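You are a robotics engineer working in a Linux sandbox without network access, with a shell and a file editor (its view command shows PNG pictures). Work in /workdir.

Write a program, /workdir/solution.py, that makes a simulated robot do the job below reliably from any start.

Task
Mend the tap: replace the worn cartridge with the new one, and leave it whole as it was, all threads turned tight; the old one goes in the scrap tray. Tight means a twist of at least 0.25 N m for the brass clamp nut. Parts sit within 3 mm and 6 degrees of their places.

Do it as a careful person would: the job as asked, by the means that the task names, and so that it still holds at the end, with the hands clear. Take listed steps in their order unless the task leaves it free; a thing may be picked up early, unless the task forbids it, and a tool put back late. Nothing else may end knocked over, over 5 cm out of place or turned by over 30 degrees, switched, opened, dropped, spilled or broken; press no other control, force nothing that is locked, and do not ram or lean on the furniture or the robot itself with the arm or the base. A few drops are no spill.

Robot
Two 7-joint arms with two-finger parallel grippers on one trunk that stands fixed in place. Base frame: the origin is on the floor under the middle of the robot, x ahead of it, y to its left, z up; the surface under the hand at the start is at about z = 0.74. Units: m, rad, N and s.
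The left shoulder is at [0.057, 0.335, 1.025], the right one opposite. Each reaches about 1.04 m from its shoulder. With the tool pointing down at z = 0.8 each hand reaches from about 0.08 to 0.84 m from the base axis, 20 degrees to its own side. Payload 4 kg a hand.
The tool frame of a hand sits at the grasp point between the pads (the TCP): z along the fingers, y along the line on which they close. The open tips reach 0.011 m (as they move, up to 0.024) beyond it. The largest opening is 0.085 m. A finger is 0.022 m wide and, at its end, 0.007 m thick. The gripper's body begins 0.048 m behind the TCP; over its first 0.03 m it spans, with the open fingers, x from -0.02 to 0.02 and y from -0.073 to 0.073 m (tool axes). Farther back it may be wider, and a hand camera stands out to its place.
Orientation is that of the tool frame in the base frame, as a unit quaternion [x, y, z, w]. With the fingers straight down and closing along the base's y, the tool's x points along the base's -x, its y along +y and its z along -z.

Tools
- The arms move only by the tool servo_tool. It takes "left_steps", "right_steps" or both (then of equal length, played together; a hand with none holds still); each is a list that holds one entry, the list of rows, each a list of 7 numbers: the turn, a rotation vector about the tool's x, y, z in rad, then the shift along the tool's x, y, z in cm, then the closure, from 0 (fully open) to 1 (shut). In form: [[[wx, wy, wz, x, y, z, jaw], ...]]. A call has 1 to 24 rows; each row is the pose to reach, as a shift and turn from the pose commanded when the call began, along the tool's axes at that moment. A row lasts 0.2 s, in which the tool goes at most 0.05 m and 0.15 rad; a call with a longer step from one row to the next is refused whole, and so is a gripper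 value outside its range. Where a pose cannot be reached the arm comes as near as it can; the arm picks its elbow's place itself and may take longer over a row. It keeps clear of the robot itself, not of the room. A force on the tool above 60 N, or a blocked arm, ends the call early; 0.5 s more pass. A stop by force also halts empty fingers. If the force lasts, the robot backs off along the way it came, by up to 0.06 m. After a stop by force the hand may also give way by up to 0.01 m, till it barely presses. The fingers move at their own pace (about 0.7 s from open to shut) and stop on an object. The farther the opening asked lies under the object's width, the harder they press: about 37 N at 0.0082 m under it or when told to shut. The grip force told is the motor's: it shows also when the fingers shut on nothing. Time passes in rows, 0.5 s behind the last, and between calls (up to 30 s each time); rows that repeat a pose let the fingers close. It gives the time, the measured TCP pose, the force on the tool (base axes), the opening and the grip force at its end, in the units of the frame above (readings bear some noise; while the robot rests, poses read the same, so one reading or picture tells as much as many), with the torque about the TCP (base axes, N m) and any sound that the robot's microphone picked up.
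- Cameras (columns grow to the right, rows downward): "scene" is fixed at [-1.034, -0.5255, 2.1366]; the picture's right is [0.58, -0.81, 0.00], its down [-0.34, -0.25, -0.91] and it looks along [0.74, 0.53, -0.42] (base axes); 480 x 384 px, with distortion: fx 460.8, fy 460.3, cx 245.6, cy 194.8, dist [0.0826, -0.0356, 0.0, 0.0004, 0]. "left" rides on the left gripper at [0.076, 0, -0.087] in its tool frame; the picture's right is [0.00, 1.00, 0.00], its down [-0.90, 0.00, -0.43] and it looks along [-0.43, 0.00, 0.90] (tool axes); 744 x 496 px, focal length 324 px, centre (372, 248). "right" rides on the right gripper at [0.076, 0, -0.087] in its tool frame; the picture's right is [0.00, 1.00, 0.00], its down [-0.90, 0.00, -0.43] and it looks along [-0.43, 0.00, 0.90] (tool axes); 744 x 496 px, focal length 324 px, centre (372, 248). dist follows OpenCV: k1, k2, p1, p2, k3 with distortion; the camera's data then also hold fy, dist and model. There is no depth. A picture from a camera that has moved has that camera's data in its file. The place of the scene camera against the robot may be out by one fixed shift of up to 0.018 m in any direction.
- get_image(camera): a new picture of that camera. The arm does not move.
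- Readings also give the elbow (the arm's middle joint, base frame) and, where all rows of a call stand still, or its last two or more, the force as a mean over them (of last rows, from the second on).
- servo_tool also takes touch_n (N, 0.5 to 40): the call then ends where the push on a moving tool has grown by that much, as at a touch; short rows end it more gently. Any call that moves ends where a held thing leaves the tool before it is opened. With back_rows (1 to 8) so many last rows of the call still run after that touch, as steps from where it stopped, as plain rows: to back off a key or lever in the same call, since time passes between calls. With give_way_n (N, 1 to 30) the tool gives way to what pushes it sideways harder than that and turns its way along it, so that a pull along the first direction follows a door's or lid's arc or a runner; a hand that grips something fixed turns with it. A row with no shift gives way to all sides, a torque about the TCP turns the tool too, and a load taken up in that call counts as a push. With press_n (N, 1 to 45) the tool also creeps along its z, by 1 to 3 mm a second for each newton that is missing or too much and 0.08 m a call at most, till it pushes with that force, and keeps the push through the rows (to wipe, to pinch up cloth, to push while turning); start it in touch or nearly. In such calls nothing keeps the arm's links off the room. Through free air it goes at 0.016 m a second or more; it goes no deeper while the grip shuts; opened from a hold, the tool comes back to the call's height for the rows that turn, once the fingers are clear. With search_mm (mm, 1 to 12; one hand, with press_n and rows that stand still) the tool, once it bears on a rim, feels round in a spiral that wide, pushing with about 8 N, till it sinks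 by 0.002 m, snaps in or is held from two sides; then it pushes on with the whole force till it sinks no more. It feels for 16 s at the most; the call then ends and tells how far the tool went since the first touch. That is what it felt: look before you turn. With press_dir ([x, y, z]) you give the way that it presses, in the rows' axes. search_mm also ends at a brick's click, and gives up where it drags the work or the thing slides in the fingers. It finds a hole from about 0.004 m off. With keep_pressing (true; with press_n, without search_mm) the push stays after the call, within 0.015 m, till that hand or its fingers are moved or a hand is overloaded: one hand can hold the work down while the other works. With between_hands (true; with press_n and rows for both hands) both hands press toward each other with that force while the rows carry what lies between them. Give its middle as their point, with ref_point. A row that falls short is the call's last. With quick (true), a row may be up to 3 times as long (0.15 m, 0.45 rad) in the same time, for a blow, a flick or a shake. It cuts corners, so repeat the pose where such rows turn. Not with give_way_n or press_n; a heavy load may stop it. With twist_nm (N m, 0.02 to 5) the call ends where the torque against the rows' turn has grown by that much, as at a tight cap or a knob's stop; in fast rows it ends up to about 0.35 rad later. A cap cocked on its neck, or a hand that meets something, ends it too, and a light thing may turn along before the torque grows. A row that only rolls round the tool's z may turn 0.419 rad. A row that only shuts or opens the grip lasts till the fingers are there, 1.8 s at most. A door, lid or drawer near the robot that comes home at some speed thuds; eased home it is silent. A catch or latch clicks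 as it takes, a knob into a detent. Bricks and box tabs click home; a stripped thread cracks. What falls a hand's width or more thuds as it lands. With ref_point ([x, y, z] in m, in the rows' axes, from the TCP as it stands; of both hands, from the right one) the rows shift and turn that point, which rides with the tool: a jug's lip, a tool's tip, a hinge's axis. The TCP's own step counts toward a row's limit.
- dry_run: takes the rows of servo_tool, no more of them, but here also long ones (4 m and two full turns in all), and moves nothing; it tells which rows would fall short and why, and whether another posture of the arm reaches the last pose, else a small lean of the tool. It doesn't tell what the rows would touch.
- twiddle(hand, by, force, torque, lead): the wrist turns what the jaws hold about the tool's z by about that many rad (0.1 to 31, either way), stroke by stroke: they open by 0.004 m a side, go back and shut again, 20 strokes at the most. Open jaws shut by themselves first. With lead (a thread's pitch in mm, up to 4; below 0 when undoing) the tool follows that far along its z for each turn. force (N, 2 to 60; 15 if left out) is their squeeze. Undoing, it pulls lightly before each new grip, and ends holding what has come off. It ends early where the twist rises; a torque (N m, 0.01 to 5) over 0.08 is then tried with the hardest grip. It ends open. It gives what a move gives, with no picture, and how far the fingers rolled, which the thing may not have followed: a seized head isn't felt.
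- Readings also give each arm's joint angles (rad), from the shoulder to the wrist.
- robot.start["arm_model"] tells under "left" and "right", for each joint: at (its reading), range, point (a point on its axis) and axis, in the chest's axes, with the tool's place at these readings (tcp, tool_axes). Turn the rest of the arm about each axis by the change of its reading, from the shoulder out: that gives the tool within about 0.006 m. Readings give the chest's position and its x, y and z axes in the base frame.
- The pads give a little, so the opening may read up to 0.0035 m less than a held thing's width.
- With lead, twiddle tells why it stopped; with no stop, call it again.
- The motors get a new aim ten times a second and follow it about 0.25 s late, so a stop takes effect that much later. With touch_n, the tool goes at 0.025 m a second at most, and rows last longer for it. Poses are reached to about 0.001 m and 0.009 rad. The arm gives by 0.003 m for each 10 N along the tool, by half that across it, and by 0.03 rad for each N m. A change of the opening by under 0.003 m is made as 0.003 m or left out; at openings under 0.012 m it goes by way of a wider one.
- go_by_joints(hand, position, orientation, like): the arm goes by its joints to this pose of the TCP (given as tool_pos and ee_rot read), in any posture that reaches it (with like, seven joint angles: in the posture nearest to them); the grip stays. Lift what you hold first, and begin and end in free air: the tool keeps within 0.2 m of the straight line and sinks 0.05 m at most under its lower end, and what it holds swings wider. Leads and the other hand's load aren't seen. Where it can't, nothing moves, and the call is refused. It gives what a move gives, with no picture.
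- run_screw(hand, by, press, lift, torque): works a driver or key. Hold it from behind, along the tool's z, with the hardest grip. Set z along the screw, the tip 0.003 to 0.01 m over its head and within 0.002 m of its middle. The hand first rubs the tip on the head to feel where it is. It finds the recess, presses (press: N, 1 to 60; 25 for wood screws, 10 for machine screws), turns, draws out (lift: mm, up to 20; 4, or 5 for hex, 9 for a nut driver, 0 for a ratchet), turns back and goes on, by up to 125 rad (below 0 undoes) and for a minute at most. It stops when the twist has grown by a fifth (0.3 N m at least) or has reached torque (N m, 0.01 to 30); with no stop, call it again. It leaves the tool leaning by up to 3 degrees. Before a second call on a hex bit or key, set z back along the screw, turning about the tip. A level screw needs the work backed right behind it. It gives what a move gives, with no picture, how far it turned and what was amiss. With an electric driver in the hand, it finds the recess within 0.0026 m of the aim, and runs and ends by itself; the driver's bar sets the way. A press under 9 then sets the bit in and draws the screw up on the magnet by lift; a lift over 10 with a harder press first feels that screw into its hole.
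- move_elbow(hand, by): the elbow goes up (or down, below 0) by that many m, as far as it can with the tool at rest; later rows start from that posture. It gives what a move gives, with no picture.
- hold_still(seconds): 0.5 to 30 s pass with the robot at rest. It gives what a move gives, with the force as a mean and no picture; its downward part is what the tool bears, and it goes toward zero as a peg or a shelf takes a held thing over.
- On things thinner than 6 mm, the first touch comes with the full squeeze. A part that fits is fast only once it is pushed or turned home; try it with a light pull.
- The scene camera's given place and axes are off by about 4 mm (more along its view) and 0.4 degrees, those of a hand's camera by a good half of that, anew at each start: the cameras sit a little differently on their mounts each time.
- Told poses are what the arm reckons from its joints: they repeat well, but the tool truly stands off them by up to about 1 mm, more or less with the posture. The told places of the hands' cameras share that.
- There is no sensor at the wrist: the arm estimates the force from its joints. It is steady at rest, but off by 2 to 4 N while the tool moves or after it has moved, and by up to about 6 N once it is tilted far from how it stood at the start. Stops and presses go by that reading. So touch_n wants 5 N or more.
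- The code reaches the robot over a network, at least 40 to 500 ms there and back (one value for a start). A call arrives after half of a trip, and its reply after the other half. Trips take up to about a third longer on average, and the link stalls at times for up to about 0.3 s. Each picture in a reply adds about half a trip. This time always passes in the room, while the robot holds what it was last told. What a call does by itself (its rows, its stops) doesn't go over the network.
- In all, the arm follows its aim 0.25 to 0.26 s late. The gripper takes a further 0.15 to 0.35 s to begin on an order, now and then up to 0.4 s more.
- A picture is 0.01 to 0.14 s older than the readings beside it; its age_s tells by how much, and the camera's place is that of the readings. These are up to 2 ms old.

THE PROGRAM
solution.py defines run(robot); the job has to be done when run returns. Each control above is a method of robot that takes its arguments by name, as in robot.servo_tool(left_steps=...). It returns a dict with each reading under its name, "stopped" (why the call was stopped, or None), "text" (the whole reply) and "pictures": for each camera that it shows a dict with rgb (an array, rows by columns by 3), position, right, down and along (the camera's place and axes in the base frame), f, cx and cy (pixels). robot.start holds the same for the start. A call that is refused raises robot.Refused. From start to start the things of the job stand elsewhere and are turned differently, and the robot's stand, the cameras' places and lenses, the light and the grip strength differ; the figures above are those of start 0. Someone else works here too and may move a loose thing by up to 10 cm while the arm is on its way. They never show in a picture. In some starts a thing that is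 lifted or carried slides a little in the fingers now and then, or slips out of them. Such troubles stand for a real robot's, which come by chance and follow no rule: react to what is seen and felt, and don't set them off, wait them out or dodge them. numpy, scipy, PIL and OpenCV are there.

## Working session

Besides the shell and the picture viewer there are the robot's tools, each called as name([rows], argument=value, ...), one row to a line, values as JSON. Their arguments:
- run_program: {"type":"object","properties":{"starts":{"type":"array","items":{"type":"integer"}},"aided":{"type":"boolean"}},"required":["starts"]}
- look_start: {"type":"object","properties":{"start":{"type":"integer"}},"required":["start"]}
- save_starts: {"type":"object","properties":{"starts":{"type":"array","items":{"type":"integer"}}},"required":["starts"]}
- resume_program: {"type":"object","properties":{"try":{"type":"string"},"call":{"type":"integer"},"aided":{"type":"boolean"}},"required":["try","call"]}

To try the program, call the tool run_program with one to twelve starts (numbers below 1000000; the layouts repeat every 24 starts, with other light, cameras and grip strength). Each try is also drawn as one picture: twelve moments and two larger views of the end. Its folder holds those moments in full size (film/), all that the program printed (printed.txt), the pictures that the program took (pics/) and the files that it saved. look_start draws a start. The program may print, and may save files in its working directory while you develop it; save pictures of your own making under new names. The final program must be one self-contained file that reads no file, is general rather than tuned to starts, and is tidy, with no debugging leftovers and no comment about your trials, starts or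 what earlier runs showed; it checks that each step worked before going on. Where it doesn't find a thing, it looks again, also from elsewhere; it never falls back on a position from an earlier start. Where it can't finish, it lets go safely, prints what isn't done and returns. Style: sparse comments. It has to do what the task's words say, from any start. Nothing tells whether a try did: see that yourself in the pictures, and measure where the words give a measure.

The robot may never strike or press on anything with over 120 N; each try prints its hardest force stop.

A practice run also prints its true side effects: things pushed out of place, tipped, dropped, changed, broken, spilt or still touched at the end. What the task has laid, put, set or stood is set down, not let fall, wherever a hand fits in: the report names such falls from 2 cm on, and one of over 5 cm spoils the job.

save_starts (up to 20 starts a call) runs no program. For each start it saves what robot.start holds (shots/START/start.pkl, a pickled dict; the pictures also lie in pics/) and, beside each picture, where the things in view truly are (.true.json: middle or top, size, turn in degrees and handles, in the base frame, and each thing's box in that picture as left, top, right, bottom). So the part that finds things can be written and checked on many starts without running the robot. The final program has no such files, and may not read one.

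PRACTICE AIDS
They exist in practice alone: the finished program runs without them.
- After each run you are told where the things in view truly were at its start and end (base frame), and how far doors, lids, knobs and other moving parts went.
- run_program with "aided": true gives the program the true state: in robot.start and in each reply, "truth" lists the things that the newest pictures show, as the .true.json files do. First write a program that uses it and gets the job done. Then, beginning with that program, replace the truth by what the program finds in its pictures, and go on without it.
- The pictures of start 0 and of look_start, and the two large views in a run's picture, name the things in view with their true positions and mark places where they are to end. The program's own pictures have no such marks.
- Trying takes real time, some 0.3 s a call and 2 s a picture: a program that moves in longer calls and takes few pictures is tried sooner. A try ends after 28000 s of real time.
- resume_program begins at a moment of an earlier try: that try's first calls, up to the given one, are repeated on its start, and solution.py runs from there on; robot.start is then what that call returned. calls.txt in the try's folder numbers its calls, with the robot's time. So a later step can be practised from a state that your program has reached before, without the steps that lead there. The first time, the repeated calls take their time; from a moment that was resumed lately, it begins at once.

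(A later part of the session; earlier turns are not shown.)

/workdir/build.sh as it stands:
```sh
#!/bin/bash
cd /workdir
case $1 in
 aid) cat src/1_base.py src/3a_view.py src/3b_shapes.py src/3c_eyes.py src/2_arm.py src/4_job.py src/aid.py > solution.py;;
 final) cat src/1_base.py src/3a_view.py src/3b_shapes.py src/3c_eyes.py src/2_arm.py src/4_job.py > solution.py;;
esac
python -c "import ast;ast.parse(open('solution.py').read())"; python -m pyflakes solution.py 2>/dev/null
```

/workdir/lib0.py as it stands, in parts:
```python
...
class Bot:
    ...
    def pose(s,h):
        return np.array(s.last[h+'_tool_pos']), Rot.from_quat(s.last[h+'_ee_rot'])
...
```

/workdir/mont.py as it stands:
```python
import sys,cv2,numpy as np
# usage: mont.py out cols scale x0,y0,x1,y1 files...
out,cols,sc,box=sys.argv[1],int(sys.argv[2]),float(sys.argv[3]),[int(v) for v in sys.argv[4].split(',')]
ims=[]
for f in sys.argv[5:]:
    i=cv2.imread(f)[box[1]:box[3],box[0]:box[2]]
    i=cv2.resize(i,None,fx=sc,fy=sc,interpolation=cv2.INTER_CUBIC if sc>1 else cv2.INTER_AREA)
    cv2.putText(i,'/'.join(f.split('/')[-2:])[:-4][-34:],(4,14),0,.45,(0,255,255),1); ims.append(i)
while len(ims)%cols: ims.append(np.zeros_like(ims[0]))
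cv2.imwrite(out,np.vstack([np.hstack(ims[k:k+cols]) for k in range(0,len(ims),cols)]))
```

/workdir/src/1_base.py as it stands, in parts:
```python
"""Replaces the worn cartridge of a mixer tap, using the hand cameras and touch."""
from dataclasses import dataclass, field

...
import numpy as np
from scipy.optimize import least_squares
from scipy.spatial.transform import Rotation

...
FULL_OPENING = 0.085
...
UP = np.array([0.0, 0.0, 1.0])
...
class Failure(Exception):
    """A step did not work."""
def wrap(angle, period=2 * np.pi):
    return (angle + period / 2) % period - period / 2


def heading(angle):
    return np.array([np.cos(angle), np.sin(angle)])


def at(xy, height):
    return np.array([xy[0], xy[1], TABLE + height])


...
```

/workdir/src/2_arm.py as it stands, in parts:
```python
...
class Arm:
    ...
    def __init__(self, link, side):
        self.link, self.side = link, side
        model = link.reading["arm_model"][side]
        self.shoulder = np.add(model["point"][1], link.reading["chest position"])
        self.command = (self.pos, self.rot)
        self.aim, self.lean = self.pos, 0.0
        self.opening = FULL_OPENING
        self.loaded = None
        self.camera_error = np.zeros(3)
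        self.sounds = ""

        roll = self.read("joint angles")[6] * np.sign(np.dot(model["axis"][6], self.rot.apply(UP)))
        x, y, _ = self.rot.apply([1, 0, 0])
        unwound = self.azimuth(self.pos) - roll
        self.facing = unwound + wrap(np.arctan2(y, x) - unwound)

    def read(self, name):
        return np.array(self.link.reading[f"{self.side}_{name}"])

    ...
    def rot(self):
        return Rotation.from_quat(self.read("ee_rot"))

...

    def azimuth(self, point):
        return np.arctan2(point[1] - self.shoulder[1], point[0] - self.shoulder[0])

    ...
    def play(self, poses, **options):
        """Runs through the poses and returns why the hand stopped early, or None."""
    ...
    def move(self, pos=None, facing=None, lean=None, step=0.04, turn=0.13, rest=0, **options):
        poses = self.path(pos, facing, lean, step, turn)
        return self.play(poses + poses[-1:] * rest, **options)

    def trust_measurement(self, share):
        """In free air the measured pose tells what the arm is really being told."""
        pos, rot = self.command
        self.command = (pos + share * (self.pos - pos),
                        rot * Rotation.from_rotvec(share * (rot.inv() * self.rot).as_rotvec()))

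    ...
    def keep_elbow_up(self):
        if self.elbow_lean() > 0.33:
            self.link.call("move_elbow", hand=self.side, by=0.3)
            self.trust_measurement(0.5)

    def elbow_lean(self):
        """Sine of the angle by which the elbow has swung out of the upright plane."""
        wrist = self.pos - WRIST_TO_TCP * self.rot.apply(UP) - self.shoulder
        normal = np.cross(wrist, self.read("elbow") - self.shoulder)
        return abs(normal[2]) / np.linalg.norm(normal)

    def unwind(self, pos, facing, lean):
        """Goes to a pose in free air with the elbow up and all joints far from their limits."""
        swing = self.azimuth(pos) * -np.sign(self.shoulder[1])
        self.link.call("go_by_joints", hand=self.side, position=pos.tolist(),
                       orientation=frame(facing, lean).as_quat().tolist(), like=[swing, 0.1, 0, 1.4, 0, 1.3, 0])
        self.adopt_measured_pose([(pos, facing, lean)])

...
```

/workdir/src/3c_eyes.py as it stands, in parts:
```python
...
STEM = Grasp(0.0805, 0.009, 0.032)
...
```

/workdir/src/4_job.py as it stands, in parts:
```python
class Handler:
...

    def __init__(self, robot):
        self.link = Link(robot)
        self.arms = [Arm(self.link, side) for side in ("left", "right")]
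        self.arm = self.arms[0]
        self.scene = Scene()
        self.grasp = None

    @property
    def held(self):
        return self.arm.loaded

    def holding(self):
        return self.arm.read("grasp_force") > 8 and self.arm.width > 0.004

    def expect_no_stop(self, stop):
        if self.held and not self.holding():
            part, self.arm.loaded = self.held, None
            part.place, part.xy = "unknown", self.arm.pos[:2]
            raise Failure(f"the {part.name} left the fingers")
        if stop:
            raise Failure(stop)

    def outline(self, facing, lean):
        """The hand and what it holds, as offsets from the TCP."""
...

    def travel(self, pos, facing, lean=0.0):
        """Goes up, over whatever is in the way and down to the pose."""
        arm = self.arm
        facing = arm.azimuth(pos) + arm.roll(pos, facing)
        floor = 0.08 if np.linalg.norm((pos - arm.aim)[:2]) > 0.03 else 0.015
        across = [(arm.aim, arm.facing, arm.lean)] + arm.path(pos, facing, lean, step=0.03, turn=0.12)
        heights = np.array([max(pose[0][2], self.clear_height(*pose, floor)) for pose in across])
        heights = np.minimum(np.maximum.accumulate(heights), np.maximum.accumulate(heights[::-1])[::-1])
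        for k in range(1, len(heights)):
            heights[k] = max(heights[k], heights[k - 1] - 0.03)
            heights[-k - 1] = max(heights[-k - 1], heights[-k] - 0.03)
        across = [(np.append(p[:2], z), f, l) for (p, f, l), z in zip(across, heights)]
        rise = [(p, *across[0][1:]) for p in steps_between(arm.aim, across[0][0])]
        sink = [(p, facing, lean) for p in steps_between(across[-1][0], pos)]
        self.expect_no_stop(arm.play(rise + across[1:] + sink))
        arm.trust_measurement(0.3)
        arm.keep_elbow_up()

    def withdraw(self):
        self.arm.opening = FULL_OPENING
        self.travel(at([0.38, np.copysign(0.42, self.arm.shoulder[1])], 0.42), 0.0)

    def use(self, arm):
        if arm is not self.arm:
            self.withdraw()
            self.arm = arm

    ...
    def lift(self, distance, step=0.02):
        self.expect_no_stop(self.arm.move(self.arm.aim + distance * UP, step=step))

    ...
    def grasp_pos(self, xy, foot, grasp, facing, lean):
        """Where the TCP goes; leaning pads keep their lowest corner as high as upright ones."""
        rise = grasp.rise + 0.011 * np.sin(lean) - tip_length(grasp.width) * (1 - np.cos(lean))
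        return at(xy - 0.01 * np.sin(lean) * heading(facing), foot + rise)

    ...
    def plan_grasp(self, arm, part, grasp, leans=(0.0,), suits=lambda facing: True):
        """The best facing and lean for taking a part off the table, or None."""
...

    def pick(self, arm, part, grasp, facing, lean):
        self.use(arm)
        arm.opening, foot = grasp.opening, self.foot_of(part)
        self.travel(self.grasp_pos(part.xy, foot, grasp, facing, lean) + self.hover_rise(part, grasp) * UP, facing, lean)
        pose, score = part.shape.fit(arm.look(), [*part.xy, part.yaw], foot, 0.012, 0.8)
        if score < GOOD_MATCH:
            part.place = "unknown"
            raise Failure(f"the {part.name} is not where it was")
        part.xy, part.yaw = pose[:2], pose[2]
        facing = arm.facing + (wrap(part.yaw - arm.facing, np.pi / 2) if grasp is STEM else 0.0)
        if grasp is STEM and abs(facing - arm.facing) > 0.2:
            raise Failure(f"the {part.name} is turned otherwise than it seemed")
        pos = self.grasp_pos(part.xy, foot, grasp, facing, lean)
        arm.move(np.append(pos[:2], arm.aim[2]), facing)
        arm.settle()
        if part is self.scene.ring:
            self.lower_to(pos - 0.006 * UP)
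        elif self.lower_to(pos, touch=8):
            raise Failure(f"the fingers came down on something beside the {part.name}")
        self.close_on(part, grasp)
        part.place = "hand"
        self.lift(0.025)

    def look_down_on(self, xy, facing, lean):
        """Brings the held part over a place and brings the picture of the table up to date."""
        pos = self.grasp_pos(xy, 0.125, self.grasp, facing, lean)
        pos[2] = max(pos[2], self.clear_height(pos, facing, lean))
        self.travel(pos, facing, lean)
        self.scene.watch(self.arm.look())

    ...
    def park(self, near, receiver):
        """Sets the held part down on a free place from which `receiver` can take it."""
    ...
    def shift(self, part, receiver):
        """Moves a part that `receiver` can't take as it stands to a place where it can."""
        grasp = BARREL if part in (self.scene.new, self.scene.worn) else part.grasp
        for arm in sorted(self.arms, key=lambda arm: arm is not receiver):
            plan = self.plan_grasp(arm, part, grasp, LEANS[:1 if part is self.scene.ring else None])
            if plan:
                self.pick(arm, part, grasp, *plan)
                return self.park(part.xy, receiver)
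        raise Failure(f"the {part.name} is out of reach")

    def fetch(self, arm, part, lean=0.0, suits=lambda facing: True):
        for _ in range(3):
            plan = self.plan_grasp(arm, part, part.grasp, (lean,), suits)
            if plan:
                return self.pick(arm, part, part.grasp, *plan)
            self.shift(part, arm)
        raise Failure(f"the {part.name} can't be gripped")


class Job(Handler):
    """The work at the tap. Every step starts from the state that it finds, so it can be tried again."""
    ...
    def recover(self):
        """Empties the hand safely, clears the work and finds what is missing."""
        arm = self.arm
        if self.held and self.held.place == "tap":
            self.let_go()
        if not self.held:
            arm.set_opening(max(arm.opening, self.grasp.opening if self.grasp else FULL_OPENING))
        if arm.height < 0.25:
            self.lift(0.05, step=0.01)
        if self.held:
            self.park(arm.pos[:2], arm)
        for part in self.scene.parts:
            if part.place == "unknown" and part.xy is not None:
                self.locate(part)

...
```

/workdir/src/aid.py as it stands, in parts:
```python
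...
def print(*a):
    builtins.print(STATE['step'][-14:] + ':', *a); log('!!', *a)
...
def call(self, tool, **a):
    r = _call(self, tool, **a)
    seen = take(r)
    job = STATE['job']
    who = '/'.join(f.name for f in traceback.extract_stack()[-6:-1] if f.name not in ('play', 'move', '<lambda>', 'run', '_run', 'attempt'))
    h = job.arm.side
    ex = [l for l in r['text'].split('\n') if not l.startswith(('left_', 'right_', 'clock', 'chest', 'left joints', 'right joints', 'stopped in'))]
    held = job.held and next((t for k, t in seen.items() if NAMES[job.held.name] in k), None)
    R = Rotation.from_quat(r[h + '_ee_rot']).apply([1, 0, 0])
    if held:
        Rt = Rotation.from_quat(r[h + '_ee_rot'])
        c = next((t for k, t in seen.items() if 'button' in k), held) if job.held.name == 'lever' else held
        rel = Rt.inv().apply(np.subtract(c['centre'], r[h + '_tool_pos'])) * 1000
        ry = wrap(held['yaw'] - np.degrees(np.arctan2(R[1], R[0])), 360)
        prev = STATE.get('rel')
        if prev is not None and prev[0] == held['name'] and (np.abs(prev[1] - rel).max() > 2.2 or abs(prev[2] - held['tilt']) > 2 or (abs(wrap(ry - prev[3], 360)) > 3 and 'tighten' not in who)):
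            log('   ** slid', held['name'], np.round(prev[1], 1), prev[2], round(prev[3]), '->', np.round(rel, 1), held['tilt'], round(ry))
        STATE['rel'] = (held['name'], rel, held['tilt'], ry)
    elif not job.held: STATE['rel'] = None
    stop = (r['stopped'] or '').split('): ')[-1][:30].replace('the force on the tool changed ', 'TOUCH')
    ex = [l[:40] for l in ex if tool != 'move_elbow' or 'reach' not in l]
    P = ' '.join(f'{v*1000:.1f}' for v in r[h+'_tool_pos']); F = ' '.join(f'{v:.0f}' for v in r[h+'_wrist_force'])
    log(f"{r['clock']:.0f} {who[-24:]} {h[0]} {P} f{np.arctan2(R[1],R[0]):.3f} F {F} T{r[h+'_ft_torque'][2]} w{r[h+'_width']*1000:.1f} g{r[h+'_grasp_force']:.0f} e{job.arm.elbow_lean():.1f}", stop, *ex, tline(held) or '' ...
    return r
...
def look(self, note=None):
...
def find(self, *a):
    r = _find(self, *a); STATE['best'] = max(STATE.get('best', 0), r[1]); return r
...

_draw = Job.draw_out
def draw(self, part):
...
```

resume_program(try="035_start8", call=243)

```text
start 8: the program ran to its end; ended at 476 s after 2 calls; force stops 0; side effects: tp nut is still touched; picture: runs/036_start8/film.png
truly, at the start (base frame, m): new cartridge middle [0.724, -0.058, 0.777], turned 179.0 degrees; chrome shroud middle [0.695, 0.1, 0.87], turned -90.0 degrees; tap lever middle [0.656, 0.1, 0.908], turned -90.0 degrees; hot and cold button middle [0.695, 0.1, 0.92], turned -90.0 degrees; scrap tray top [0.859, -0.137, 0.744], turned -125.0 degrees
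truly, at the end (base frame, m): brass clamp nut middle [0.695, 0.1, 0.875], turned -160.0 degrees; chrome shroud middle [0.542, 0.016, 0.76], turned -90.0 degrees; tap lever middle [0.582, 0.243, 0.758], turned -94.0 degrees; hot and cold button middle [0.621, 0.241, 0.77], turned -94.0 degrees; worn cartridge middle [0.858, -0.135, 0.781], turned -103.0 degrees; scrap tray top [0.859, -0.137, 0.744], turned -125.0 degrees; tap leaflet middle [0.864, 0.339, 0.873], turned -84.0 degrees; scrap tray middle [0.859, -0.137, 0.754], turned -125.0 degrees
0.6954, 0.0994, 0.885]
left_ee_rot: [0.945, -0.326, -0.001, 0.001]
left_wrist_force: [0.9, 1.0, 4.1]
left_ft_torque: [-0.04, 0.05, 0.1]
left_width: 0.0475
left_grasp_force: 48.9
left_joint angles: [0.099, 1.386, -1.758, 0.625, -1.531, -1.831, 3.07]
left_elbow: [0.4721, 0.302, 1.1081]
left hand out of reach, approached as far as the arm can: row 13 (row 13: joint 7 at its end (1 is at the shoulder); short by 0.001 m and 0.175 rad)
right_tool_pos: [0.381, -0.4199, 1.1591]
right_ee_rot: [1.0, -0.002, 0.0, -0.002]
right_wrist_force: [-0.3, 2.3, 1.7]
right_ft_torque: [-0.11, 0.24, 0.31]
right_width: 0.0851
right_grasp_force: 0.0
right_joint angles: [0.117, 0.04, 0.421, 1.459, -0.019, 1.648, 0.3]
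right_elbow: [0.0799, -0.3342, 1.445]
left joints allow a turn about the tool's z of: [0.0, -6.109]
chest position: [-0.0002, -0.0001, 1.0248]
chest axes: [[1.0, 0.0, 0.0001], [0.0, 1.0, 0.0], [-0.0001, 0.0, 1.0]]
clock: 475.1
left_tool_pos: [0.6954, 0.0994, 0.885]
left_ee_rot: [0.945, -0.326, -0.001, 0.001]
left_wrist_force: [1.1, 0.8, 4.0]
left_ft_torque: [-0.05, 0.05, 0.1]
left_width: 0.0475
left_grasp_force: 48.7
left_joint angles: [0.098, 1.384, -1.747, 0.625, -1.543, -1.826, 3.07]
left_elbow: [0.4721, 0.303, 1.109]
left hand out of reach, approached as far as the arm can: row 1
right_tool_pos: [0.381, -0.4199, 1.159]
right_ee_rot: [1.0, -0.002, 0.0, -0.002]
right_wrist_force: [-0.3, 2.3, 1.7]
right_ft_torque: [-0.12, 0.24, 0.3]
right_width: 0.0851
right_grasp_force: 0.1
right_joint angles: [0.117, 0.04, 0.421, 1.459, -0.019, 1.648, 0.3]
right_elbow: [0.0799, -0.3342, 1.445]
chest position: [-0.0002, -0.0001, 1.0248]
chest axes: [[1.0, 0.0, 0.0001], [0.0, 1.0, 0.0], [-0.0001, 0.0, 1.0]]
clock: 476.1
left_tool_pos: [0.6954, 0.0994, 0.885]
left_ee_rot: [0.945, -0.326, 0.0, 0.002]
left_wrist_force: [1.2, 0.9, 4.1]
left_ft_torque: [-0.06, 0.07, 0.11]
left_width: 0.0475
left_grasp_force: 49.0
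left_joint angles: [0.098, 1.384, -1.747, 0.625, -1.543, -1.826, 3.07]
left_elbow: [0.4721, 0.303, 1.109]
left hand out of reach, approached as far as the arm can: row 1
right_tool_pos: [0.381, -0.4199, 1.1591]
right_ee_rot: [1.0, -0.002, 0.0, -0.002]
right_wrist_force: [-0.3, 2.3, 1.8]
right_ft_torque: [-0.12, 0.25, 0.31]
right_width: 0.0851
right_grasp_force: 0.0
right_joint angles: [0.117, 0.04, 0.421, 1.459, -0.019, 1.648, 0.3]
right_elbow: [0.0799, -0.3342, 1.445]
chest position: [-0.0002, -0.0001, 1.0248]
chest axes: [[1.0, 0.0, 0.0001], [0.0, 1.0, 0.0], [-0.0001, 0.0, 1.0]]
```

```bash
cd /workdir
cat > solution.py <<'E'
import numpy as np
from scipy.spatial.transform import Rotation
def frame(facing, lean=0.0):
    h=np.array([np.cos(facing),np.sin(facing)])
    x = np.append(h * np.cos(lean), np.sin(lean))
    z = np.append(h * np.sin(lean), -np.cos(lean))
    return Rotation.from_matrix(np.column_stack([x, np.cross(z, x), z]))
def run(robot):
    s=robot.start
    print(s['left_joint angles'], s['left_tool_pos'], s['clock'])
    for pos,lean in (([0.55,0.2,1.2],0.44),([0.55,0.2,1.2],0.0)):
        try:
            r=robot.go_by_joints(hand='left',position=pos,orientation=frame(0,lean).as_quat().tolist(),like=[0.27,0.1,0,1.4,0,1.3,0])
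            print(r['left_joint angles'], r['left_tool_pos'], r['clock'], [l for l in r['text'].split('\n') if not l.startswith(('left_','right_','chest'))])
        except robot.Refused as e:
            print('refused',e)
E
```

```text
(no output)
```

resume_program(try="035_start8", call=251)

```text
start 8: the program ran to its end; ended at 505 s after 2 calls; force stops 0; side effects: none; picture: runs/037_start8/film.png
truly, at the start (base frame, m): new cartridge middle [0.724, -0.058, 0.777], turned 179.0 degrees; chrome shroud middle [0.695, 0.1, 0.87], turned -90.0 degrees; tap lever middle [0.656, 0.1, 0.908], turned -90.0 degrees; hot and cold button middle [0.695, 0.1, 0.92], turned -90.0 degrees; scrap tray top [0.859, -0.137, 0.744], turned -125.0 degrees
truly, at the end (base frame, m): new cartridge middle [0.695, 0.099, 0.871], turned -90.0 degrees; brass clamp nut middle [0.695, 0.1, 0.875], turned -160.0 degrees; chrome shroud middle [0.542, 0.016, 0.76], turned -90.0 degrees; tap lever middle [0.582, 0.243, 0.758], turned -94.0 degrees; hot and cold button middle [0.621, 0.241, 0.77], turned -94.0 degrees; worn cartridge middle [0.858, -0.135, 0.781], turned -103.0 degrees; scrap tray top [0.859, -0.137, 0.744], turned -125.0 degrees
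[-1.429, 0.328, -1.59, 1.442, -2.808, -1.693, 3.018] [0.3768, 0.4181, 1.1578] 487.4
[0.469, 0.164, 0.157, 1.279, 0.113, 1.283, -0.328] [0.5503, 0.1998, 1.1998] 501.7 ['clock: 501.7']
[0.291, 0.546, 0.094, 0.614, -0.054, 1.983, -0.227] [0.5502, 0.2, 1.1999] 504.6 ['clock: 504.6']
```

```bash
cd /workdir && python mont.py v/a.png 2 0.9 0,0,744,496 runs/035_start8/p14.png runs/035_start8/p16.png runs/035_start8/p23.png runs/035_start8/p24.png; grep -E "sight|fit |height" runs/035_start3/log.txt | grep -v "s0.00" | cut -c1-130
```

```text
   sight lever True s0.65 [694. 150.]  |d cold b 695 150 z914 y-90 t0
   sight scrap tray True s0.56 [494.  25.]  |scrap tr 494 24 z740 y114 t0
   sight new cartridge True s0.56 [606.  57.]  |new cart 608 54 z740 y-75 t0
   fit lever [694.6 150.8] 270.4 s0.56 |d cold b 695 150 z914 y-90 t0
   fit lever [693.7 149.8] 269.8 s0.55 |d cold b 695 150 z914 y-90 t0
   fit lever [693.7 150.7] 269.9 s0.54 |d cold b 695 150 z914 y-90 t0
   height lever 0.0 s0.51 629.7 |tap leve 656 150 z890 y-90 t0
   sight new cartridge True s0.48 [606.  57.]  |new cart 608 54 z740 y-75 t0
== feel the tap's height
86 go/feel_tap_height/lift l 693.9 150.6 923.2 f-0.000 F 0 1 0 T0.0 w32.4 g0 e0.1  
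   height shroud -0.5 s0.45 269.9 |chrome s 695 150 z850 y-90 t0
   sight lever True s0.68 [645. 297.]  |d cold b 646 297 z764 y-91 t0
   height nut 1.5 s0.47 299.7 |ass clam 695 150 z856 y-90 t0
   sight lever True s0.57 [644. 296.]  |d cold b 646 297 z764 y-91 t0
   sight shroud True s0.64 [597. 391.]  |chrome s 598 392 z740 y-90 t0
   sight scrap tray True s0.37 [499.  27.]  |scrap tr 494 24 z740 y114 t0
   height ring -4.0 s0.42 269.9 |d thrust 695 150 z870 y-90 t1
   sight shroud False s0.16 |chrome s 598 392 z740 y-90 t0
   sight nut True s0.61 [517. 208.]  |ass clam 518 208 z740 y-146 t0
   sight scrap tray True s0.44 [494.  23.]  |scrap tr 494 24 z740 y114 t0
   height worn cartridge -1.0 s0.38 331.8 |orn cart 695 150 z834 y-90 t1
   sight ring False s0.31 |d thrust 415 152 z740 y-106 t0
   sight new cartridge True s0.50 [608.  55.]  |new cart 608 54 z740 y-75 t0
   sight scrap tray True s0.48 [492.  25.]  |scrap tr 494 24 z740 y114 t0
   sight worn cartridge True s0.46 [493.  24.]  |orn cart 494 24 z744 y-109 t0
== fit the new cartridge
   fit new cartridge [608.1  55.1] 206.9 s0.43 |new cart 608 54 z740 y-75 t0
== fit the new cartridge
   fit new cartridge [607.2  54.8] 199.0 s0.43 |new cart 608 54 z740 y-75 t0
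   height new cartridge -3.0 s0.47 355.9 |new cart 695 150 z834 y-90 t0
== fit the ring
   fit ring [414.  151.8] 254.1 s0.57 |d thrust 415 152 z740 y-106 t0
   height ring -1.0 s0.49 269.9 |d thrust 695 150 z870 y-79 t0
   fit nut [517.1 208.6] 64.3 s0.55 |ass clam 518 208 z740 y-146 t0
   height nut 1.0 s0.50 303.1 |ass clam 695 150 z856 y-87 t0
== fit the shroud
   fit shroud [597.9 392.3] 90.0 s0.54 |chrome s 598 392 z740 y-90 t0
   height shroud -0.5 s0.47 269.9 |chrome s 695 150 z850 y-99 t0
== fit the lever
   fit lever [645.4 297.4] 269.3 s0.55 |d cold b 646 297 z764 y-91 t0
   height lever 0.5 s0.53 271.1 |tap leve 656 149 z890 y-89 t0
```

View /workdir/v/a.png

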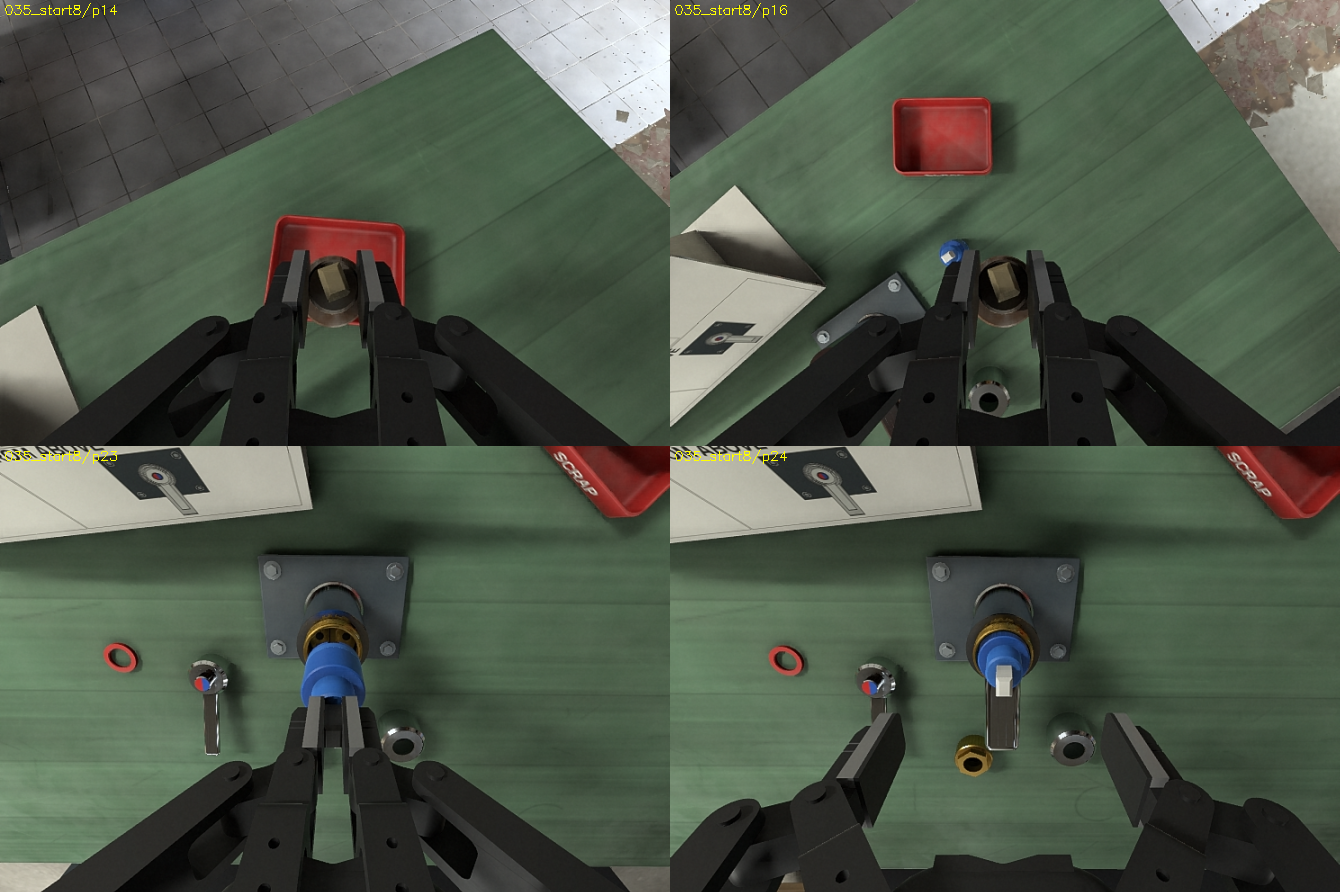

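```bash
cd /workdir && python - <<'E'
import re
def sub(path, old, new, count=1):
    s=open(path).read()
    assert s.count(old)>=1, (path, old)
    open(path,'w').write(s.replace(old,new,count))
A='src/2_arm.py'; J='src/4_job.py'; B='src/1_base.py'; D='src/aid.py'
sub(B,'from dataclasses import dataclass, field','from dataclasses import dataclass')
sub(B,'from scipy.optimize import least_squares\n','')
sub(A,'''        roll = self.read("joint angles")[6] * np.sign(np.dot(model["axis"][6], self.rot.apply(UP)))
        x, y, _ = self.rot.apply([1, 0, 0])
        unwound = self.azimuth(self.pos) - roll
''','''        self.roll_sign = np.sign(np.dot(model["axis"][6], self.rot.apply(UP)))
        x, y, _ = self.rot.apply([1, 0, 0])
        unwound = self.azimuth(self.pos) - self.wrist_roll
''')
sub(A,'''    def azimuth(self, point):''','''    @property
    def wrist_roll(self):
        return self.read("joint angles")[6] * self.roll_sign

    @property
    def wrist_flipped(self):
        return self.read("joint angles")[5] < 0

    def azimuth(self, point):''')
sub(A,'''    def unwind(self, pos, facing, lean):''','''    def ease_wrist(self):
        if abs(self.wrist_roll) > 2.8:
            self.move(facing=self.facing + np.copysign(0.3, self.wrist_roll))

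    def unwind(self, pos, facing, lean):''')
sub(J,'''    def travel(self, pos, facing, lean=0.0):
        """Goes up, over whatever is in the way and down to the pose."""
''','''    def route(self, pos, facing, lean):
        """Poses that lead up, over whatever is in the way and down to the given one."""
''')
sub(J,'''        self.expect_no_stop(arm.play(rise + across[1:] + sink))
        arm.trust_measurement(0.3)
        arm.keep_elbow_up()

    def withdraw(self):
        self.arm.opening = FULL_OPENING
        self.travel(''','''        return rise + across[1:] + sink

    def travel(self, pos, facing, lean=0.0):
        arm = self.arm
        stop = arm.play(self.route(pos, facing, lean))
        if arm.wrist_flipped and not self.held and (stop or not lean):
            self.untangle()
            stop = arm.play(self.route(pos, facing, lean))
        self.expect_no_stop(stop)
        arm.trust_measurement(0.3)
        arm.keep_elbow_up()

    def overview(self):
        self.arm.unwind(at([0.55, np.copysign(0.2, self.arm.shoulder[1])], 0.46), 0.0, 0.44)

    def untangle(self):
        """A leaning hand can leave the wrist flipped over; it is turned back high above the table."""
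        arm = self.arm
        arm.ease_wrist()
        high = at([0.45, np.copysign(0.3, arm.shoulder[1])], 0.46)
        self.expect_no_stop(arm.play(self.route(high, arm.azimuth(high) + np.sign(arm.wrist_roll), 0.0)))
        self.overview()

    def withdraw(self):
        if self.held:
            raise Failure(f"the {self.held.name} is still in the hand")
        self.arm.opening = FULL_OPENING
        self.travel(''')
sub(J,'''            arm = self.arm
            arm.move(at(arm.aim, 0.46))
            arm.unwind(at([0.55, np.copysign(0.2, arm.shoulder[1])], 0.46), 0.0, 0.44)
            views.append(arm.look())
''','''            self.arm.move(at(self.arm.aim, 0.46))
            self.overview()
            views.append(self.arm.look())
''')
sub(J,'''        pos = self.grasp_pos(xy, 0.125, self.grasp, facing, lean)
''','''        pos = self.grasp_pos(xy - 0.13 * np.sin(lean) * heading(facing), 0.125, self.grasp, facing, lean)
''')
sub(J,'''        """Brings the held part over a place and brings the picture of the table up to date."""''','''        """Brings the held part to where it doesn't hide a place, and looks what has changed there."""''')
sub(J,'''    def pick(self, arm, part, grasp, facing, lean):
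        self.use(arm)''','''    def pick(self, arm, part, grasp, facing, lean):
        """Takes a part off the table, unless a close look shows that it needs another plan."""
        self.use(arm)''')
sub(J,'''        part.xy, part.yaw = pose[:2], pose[2]
        facing = arm.facing + (wrap(part.yaw - arm.facing, np.pi / 2) if grasp is STEM else 0.0)
        if grasp is STEM and abs(facing - arm.facing) > 0.2:
            raise Failure(f"the {part.name} is turned otherwise than it seemed")
''','''        turned = wrap(pose[2] - part.yaw, part.shape.period) if grasp is STEM or part is self.scene.lever else 0.0
        part.xy, part.yaw = pose[:2], pose[2]
        if abs(turned) > 0.2:
            return
        facing = arm.facing + turned
''')
sub(J,'''                self.pick(arm, part, grasp, *plan)
                return self.park(part.xy, receiver)
''','''                self.pick(arm, part, grasp, *plan)
                return self.held and self.park(part.xy, receiver)
''')
sub(J,'''        for _ in range(3):
            plan = self.plan_grasp(arm, part, part.grasp, (lean,), suits)
            if plan:
                return self.pick(arm, part, part.grasp, *plan)
            self.shift(part, arm)
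''','''        for _ in range(5):
            plan = self.plan_grasp(arm, part, part.grasp, (lean,), suits)
            if plan:
                self.pick(arm, part, part.grasp, *plan)
            else:
                self.shift(part, arm)
            if self.held:
                return
''')
sub(J,'''        if arm.height < 0.25:
            self.lift(0.05, step=0.01)''','''        arm.ease_wrist()
        if arm.height < 0.25:
            self.lift(0.05, step=0.01)''')
s=open(D).read()
s=s[:s.index('_draw = Job.draw_out')]
s=s.replace('''e{job.arm.elbow_lean():.1f}", stop''','''e{job.arm.elbow_lean():.1f} j{r[h+'_joint angles'][4]:.1f},{r[h+'_joint angles'][5]:.1f},{r[h+'_joint angles'][6]:.1f}", stop''')
s=s.replace("ex = [l[:40] for l in ex","ex = [l[:40] if 'reach' not in l else 'OOR' + l[l.find('('):][:60] for l in ex")
open(D,'w').write(s)
E
./build.sh aid
```

```text
(no output)
```

run_program(starts=[0,1,2,4,5,6,7,8], aided=true)

```text
start 0: the program ran to its end; ended at 550 s after 310 calls; force stops 0; side effects: none; picture: runs/038_start0/film.png
truly, at the start (base frame, m): new cartridge middle [0.798, 0.062, 0.777], turned 96.0 degrees; chrome shroud middle [0.645, 0.15, 0.87], turned -90.0 degrees; tap lever middle [0.606, 0.15, 0.908], turned -90.0 degrees; hot and cold button middle [0.645, 0.15, 0.92], turned -90.0 degrees; scrap tray top [0.548, -0.07, 0.744], turned -124.0 degrees; scrap tray middle [0.548, -0.07, 0.754], turned -124.0 degrees
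truly, at the end (base frame, m): chrome shroud middle [0.645, 0.15, 0.87], turned -58.0 degrees; tap lever middle [0.606, 0.15, 0.908], turned -90.0 degrees; hot and cold button middle [0.645, 0.15, 0.92], turned -90.0 degrees; worn cartridge middle [0.548, -0.069, 0.781], turned -110.0 degrees; scrap tray top [0.548, -0.07, 0.744], turned -124.0 degrees
ge in the tray: retry: the worn cartridge is not to be seen on the tap
and tighten it: twist 0.8500000000000001
hdraw the hand: The cartridge is replaced and the tap is whole.

start 1: the program ran to its end; ended at 528 s after 296 calls; force stops 0; side effects: none; picture: runs/038_start1/film.png
truly, at the start (base frame, m): new cartridge middle [0.434, 0.189, 0.777], turned 77.0 degrees; chrome shroud middle [0.645, 0.2, 0.87], turned -90.0 degrees; tap lever middle [0.606, 0.2, 0.908], turned -90.0 degrees; hot and cold button middle [0.645, 0.2, 0.92], turned -90.0 degrees; scrap tray top [0.518, -0.04, 0.744], turned -171.0 degrees; scrap tray middle [0.518, -0.04, 0.754], turned -171.0 degrees
truly, at the end (base frame, m): chrome shroud middle [0.645, 0.2, 0.87], turned -40.0 degrees; tap lever middle [0.606, 0.199, 0.908], turned -89.0 degrees; hot and cold button middle [0.645, 0.2, 0.92], turned -89.0 degrees; worn cartridge middle [0.519, -0.039, 0.781], turned -116.0 degrees; scrap tray top [0.518, -0.04, 0.744], turned -171.0 degrees
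and tighten it: twist 0.8233333333333333
hdraw the hand: The cartridge is replaced and the tap is whole.

start 2: the program ran to its end; ended at 530 s after 300 calls; force stops 0; side effects: none; picture: runs/038_start2/film.png
truly, at the start (base frame, m): new cartridge middle [0.48, -0.125, 0.777], turned 8.0 degrees; chrome shroud middle [0.555, -0.1, 0.87], turned 90.0 degrees; tap lever middle [0.594, -0.1, 0.908], turned 90.0 degrees; hot and cold button middle [0.555, -0.1, 0.92], turned 90.0 degrees; scrap tray top [0.49, 0.088, 0.744], turned 122.0 degrees; tap leaflet middle [0.334, -0.265, 0.873], turned 91.0 degrees; scrap tray middle [0.49, 0.088, 0.754], turned 122.0 degrees
truly, at the end (base frame, m): new cartridge middle [0.555, -0.1, 0.87], turned 90.0 degrees; chrome shroud middle [0.555, -0.1, 0.87], turned 35.0 degrees; tap lever middle [0.594, -0.1, 0.908], turned 90.0 degrees; hot and cold button middle [0.555, -0.1, 0.92], turned 90.0 degrees; worn cartridge middle [0.488, 0.089, 0.781], turned 110.0 degrees; scrap tray top [0.49, 0.088, 0.744], turned 122.0 degrees; tap leaflet middle [0.334, -0.265, 0.873], turned 91.0 degrees
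and tighten it: twist 0.7833333333333333
hdraw the hand: The cartridge is replaced and the tap is whole.

start 4: the program ran to its end; ended at 330 s after 174 calls; force stops 0; side effects: none; picture: runs/038_start4/film.png
truly, at the start (base frame, m): new cartridge middle [0.55, -0.072, 0.777], turned 67.0 degrees; chrome shroud middle [0.645, 0.1, 0.87], turned -90.0 degrees; tap lever middle [0.606, 0.1, 0.908], turned -90.0 degrees; hot and cold button middle [0.645, 0.1, 0.92], turned -90.0 degrees; scrap tray top [0.727, -0.144, 0.744], turned -51.0 degrees
truly, at the end (base frame, m): new cartridge middle [0.646, 0.1, 0.871], turned 90.0 degrees; red thrust ring middle [0.644, 0.036, 0.75], turned -75.0 degrees; brass clamp nut middle [0.478, 0.168, 0.754], turned -145.0 degrees; chrome shroud middle [0.495, 0.016, 0.76], turned -90.0 degrees; tap lever middle [0.592, 0.251, 0.758], turned -95.0 degrees; hot and cold button middle [0.631, 0.248, 0.77], turned -95.0 degrees; worn cartridge middle [0.727, -0.144, 0.781], turned -104.0 degrees; scrap tray top [0.727, -0.144, 0.744], turned -51.0 degrees
fit the ring: retry: the ring left the fingers
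fit the ring: retry: the ring is out of reach
fit the ring: retry: the ring is out of reach
fit the ring: retry: the ring is out of reach
fit the ring: retry: the ring is out of reach
fit the ring: retry: the ring is out of reach
fit the ring: Could not fit the ring: the ring is out of reach.
fit the ring: Not done: fit the ring; screw on the nut and tighten it; fit the shroud; fit the lever; withdraw the hand.

start 5: the program ran to its end; ended at 516 s after 262 calls; force stops 0; side effects: none; picture: runs/038_start5/film.png
truly, at the start (base frame, m): new cartridge middle [0.615, 0.031, 0.777], turned 174.0 degrees; chrome shroud middle [0.645, 0.2, 0.87], turned -90.0 degrees; tap lever middle [0.606, 0.2, 0.908], turned -90.0 degrees; hot and cold button middle [0.645, 0.2, 0.92], turned -90.0 degrees; scrap tray top [0.723, -0.121, 0.744], turned -52.0 degrees
truly, at the end (base frame, m): new cartridge middle [0.645, 0.199, 0.874], turned 179.0 degrees; red thrust ring middle [0.421, 0.192, 0.742], turned -53.0 degrees; brass clamp nut middle [0.485, 0.28, 0.754], turned -143.0 degrees; chrome shroud middle [0.583, 0.345, 0.76], turned -90.0 degrees; tap lever middle [0.488, 0.095, 0.758], turned -90.0 degrees; hot and cold button middle [0.527, 0.096, 0.77], turned -90.0 degrees; worn cartridge middle [0.721, -0.123, 0.781], turned -112.0 degrees; scrap tray top [0.723, -0.121, 0.744], turned -52.0 degrees
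fit the ring: retry: the ring stopped 4 mm short of its seat
fit the ring: retry: the ring stopped 4 mm short of its seat
fit the ring: retry: the ring stopped 4 mm short of its seat
fit the ring: retry: the ring stopped 5 mm short of its seat
fit the ring: retry: the ring stopped 4 mm short of its seat
fit the ring: retry: the ring stopped 4 mm short of its seat
fit the ring: Could not fit the ring: the ring stopped 4 mm short of its seat.
fit the ring: Not done: fit the ring; screw on the nut and tighten it; fit the shroud; fit the lever; withdraw the hand.
fit the ring: retry: the ring is still in the hand

start 6: the program ran to its end; ended at 1541 s after 743 calls; force stops 0; side effects: none; picture: runs/038_start6/film.png
truly, at the start (base frame, m): new cartridge middle [0.78, 0.204, 0.777], turned 133.0 degrees; chrome shroud middle [0.645, 0.25, 0.87], turned -90.0 degrees; tap lever middle [0.606, 0.25, 0.908], turned -90.0 degrees; hot and cold button middle [0.645, 0.25, 0.92], turned -90.0 degrees; scrap tray top [0.528, 0.077, 0.744], turned 116.0 degrees; scrap tray middle [0.528, 0.077, 0.754], turned 116.0 degrees
truly, at the end (base frame, m): new cartridge middle [0.646, 0.25, 0.873], turned 172.0 degrees; brass clamp nut middle [0.645, 0.25, 0.873], turned 17.0 degrees; chrome shroud middle [0.535, 0.328, 0.76], turned -89.0 degrees; tap lever middle [0.592, 0.4, 0.758], turned -90.0 degrees; hot and cold button middle [0.631, 0.4, 0.77], turned -90.0 degrees; worn cartridge middle [0.528, 0.076, 0.781], turned -110.0 degrees; scrap tray top [0.528, 0.077, 0.744], turned 116.0 degrees
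 new cartridge: retry: the new cartridge left the fingers
fit the ring: retry: the ring stopped 8 mm short of its seat
and tighten it: retry: the nut left the fingers
and tighten it: twist 1.1166666666666667
and tighten it: retry: the nut is not on its seat
and tighten it: retry: the nut did not come loose
and tighten it: retry: the nut did not come loose
and tighten it: retry: the nut did not come loose
and tighten it: retry: the nut did not come loose
and tighten it: Could not screw on the nut and tighten it: the nut did not come loose.
and tighten it: Not done: screw on the nut and tighten it; fit the shroud; fit the lever; withdraw the hand.
and tighten it: retry: the nut is still in the hand

start 7: the program ran to its end; ended at 547 s after 301 calls; force stops 0; side effects: none; picture: runs/038_start7/film.png
truly, at the start (base frame, m): new cartridge middle [0.6, 0.126, 0.777], turned -129.0 degrees; chrome shroud middle [0.695, 0.25, 0.87], turned -90.0 degrees; tap lever middle [0.656, 0.25, 0.908], turned -90.0 degrees; hot and cold button middle [0.695, 0.25, 0.92], turned -90.0 degrees; scrap tray top [0.812, 0.022, 0.744], turned -56.0 degrees
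truly, at the end (base frame, m): chrome shroud middle [0.695, 0.25, 0.87], turned -60.0 degrees; tap lever middle [0.656, 0.25, 0.908], turned -90.0 degrees; hot and cold button middle [0.695, 0.25, 0.92], turned -90.0 degrees; worn cartridge middle [0.811, 0.022, 0.781], turned -105.0 degrees; scrap tray top [0.812, 0.022, 0.744], turned -56.0 degrees
and tighten it: twist 0.7766666666666666
hdraw the hand: The cartridge is replaced and the tap is whole.

start 8: the program ran to its end; ended at 638 s after 324 calls; force stops 0; side effects: none; picture: runs/038_start8/film.png
truly, at the start (base frame, m): new cartridge middle [0.724, -0.058, 0.777], turned 179.0 degrees; chrome shroud middle [0.695, 0.1, 0.87], turned -90.0 degrees; tap lever middle [0.656, 0.1, 0.908], turned -90.0 degrees; hot and cold button middle [0.695, 0.1, 0.92], turned -90.0 degrees; scrap tray top [0.859, -0.137, 0.744], turned -125.0 degrees
truly, at the end (base frame, m): new cartridge middle [0.694, 0.099, 0.874], turned -180.0 degrees; red thrust ring middle [0.636, 0.352, 0.742], turned 157.0 degrees; brass clamp nut middle [0.509, 0.137, 0.754], turned -144.0 degrees; chrome shroud middle [0.542, 0.016, 0.76], turned -90.0 degrees; tap lever middle [0.581, 0.243, 0.758], turned -94.0 degrees; hot and cold button middle [0.62, 0.241, 0.77], turned -94.0 degrees; worn cartridge middle [0.86, -0.137, 0.781], turned -100.0 degrees; scrap tray top [0.859, -0.137, 0.744], turned -125.0 degrees
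fit the ring: retry: the ring stopped 4 mm short of its seat
fit the ring: retry: the ring is not on its seat
fit the ring: retry: the ring stopped 4 mm short of its seat
fit the ring: retry: the ring is not on its seat
fit the ring: retry: the ring stopped 4 mm short of its seat
fit the ring: retry: the ring stopped 4 mm short of its seat
fit the ring: Could not fit the ring: the ring stopped 4 mm short of its seat.
fit the ring: Not done: fit the ring; screw on the nut and tighten it; fit the shroud; fit the lever; withdraw the hand.
fit the ring: retry: the ring is still in the hand
```

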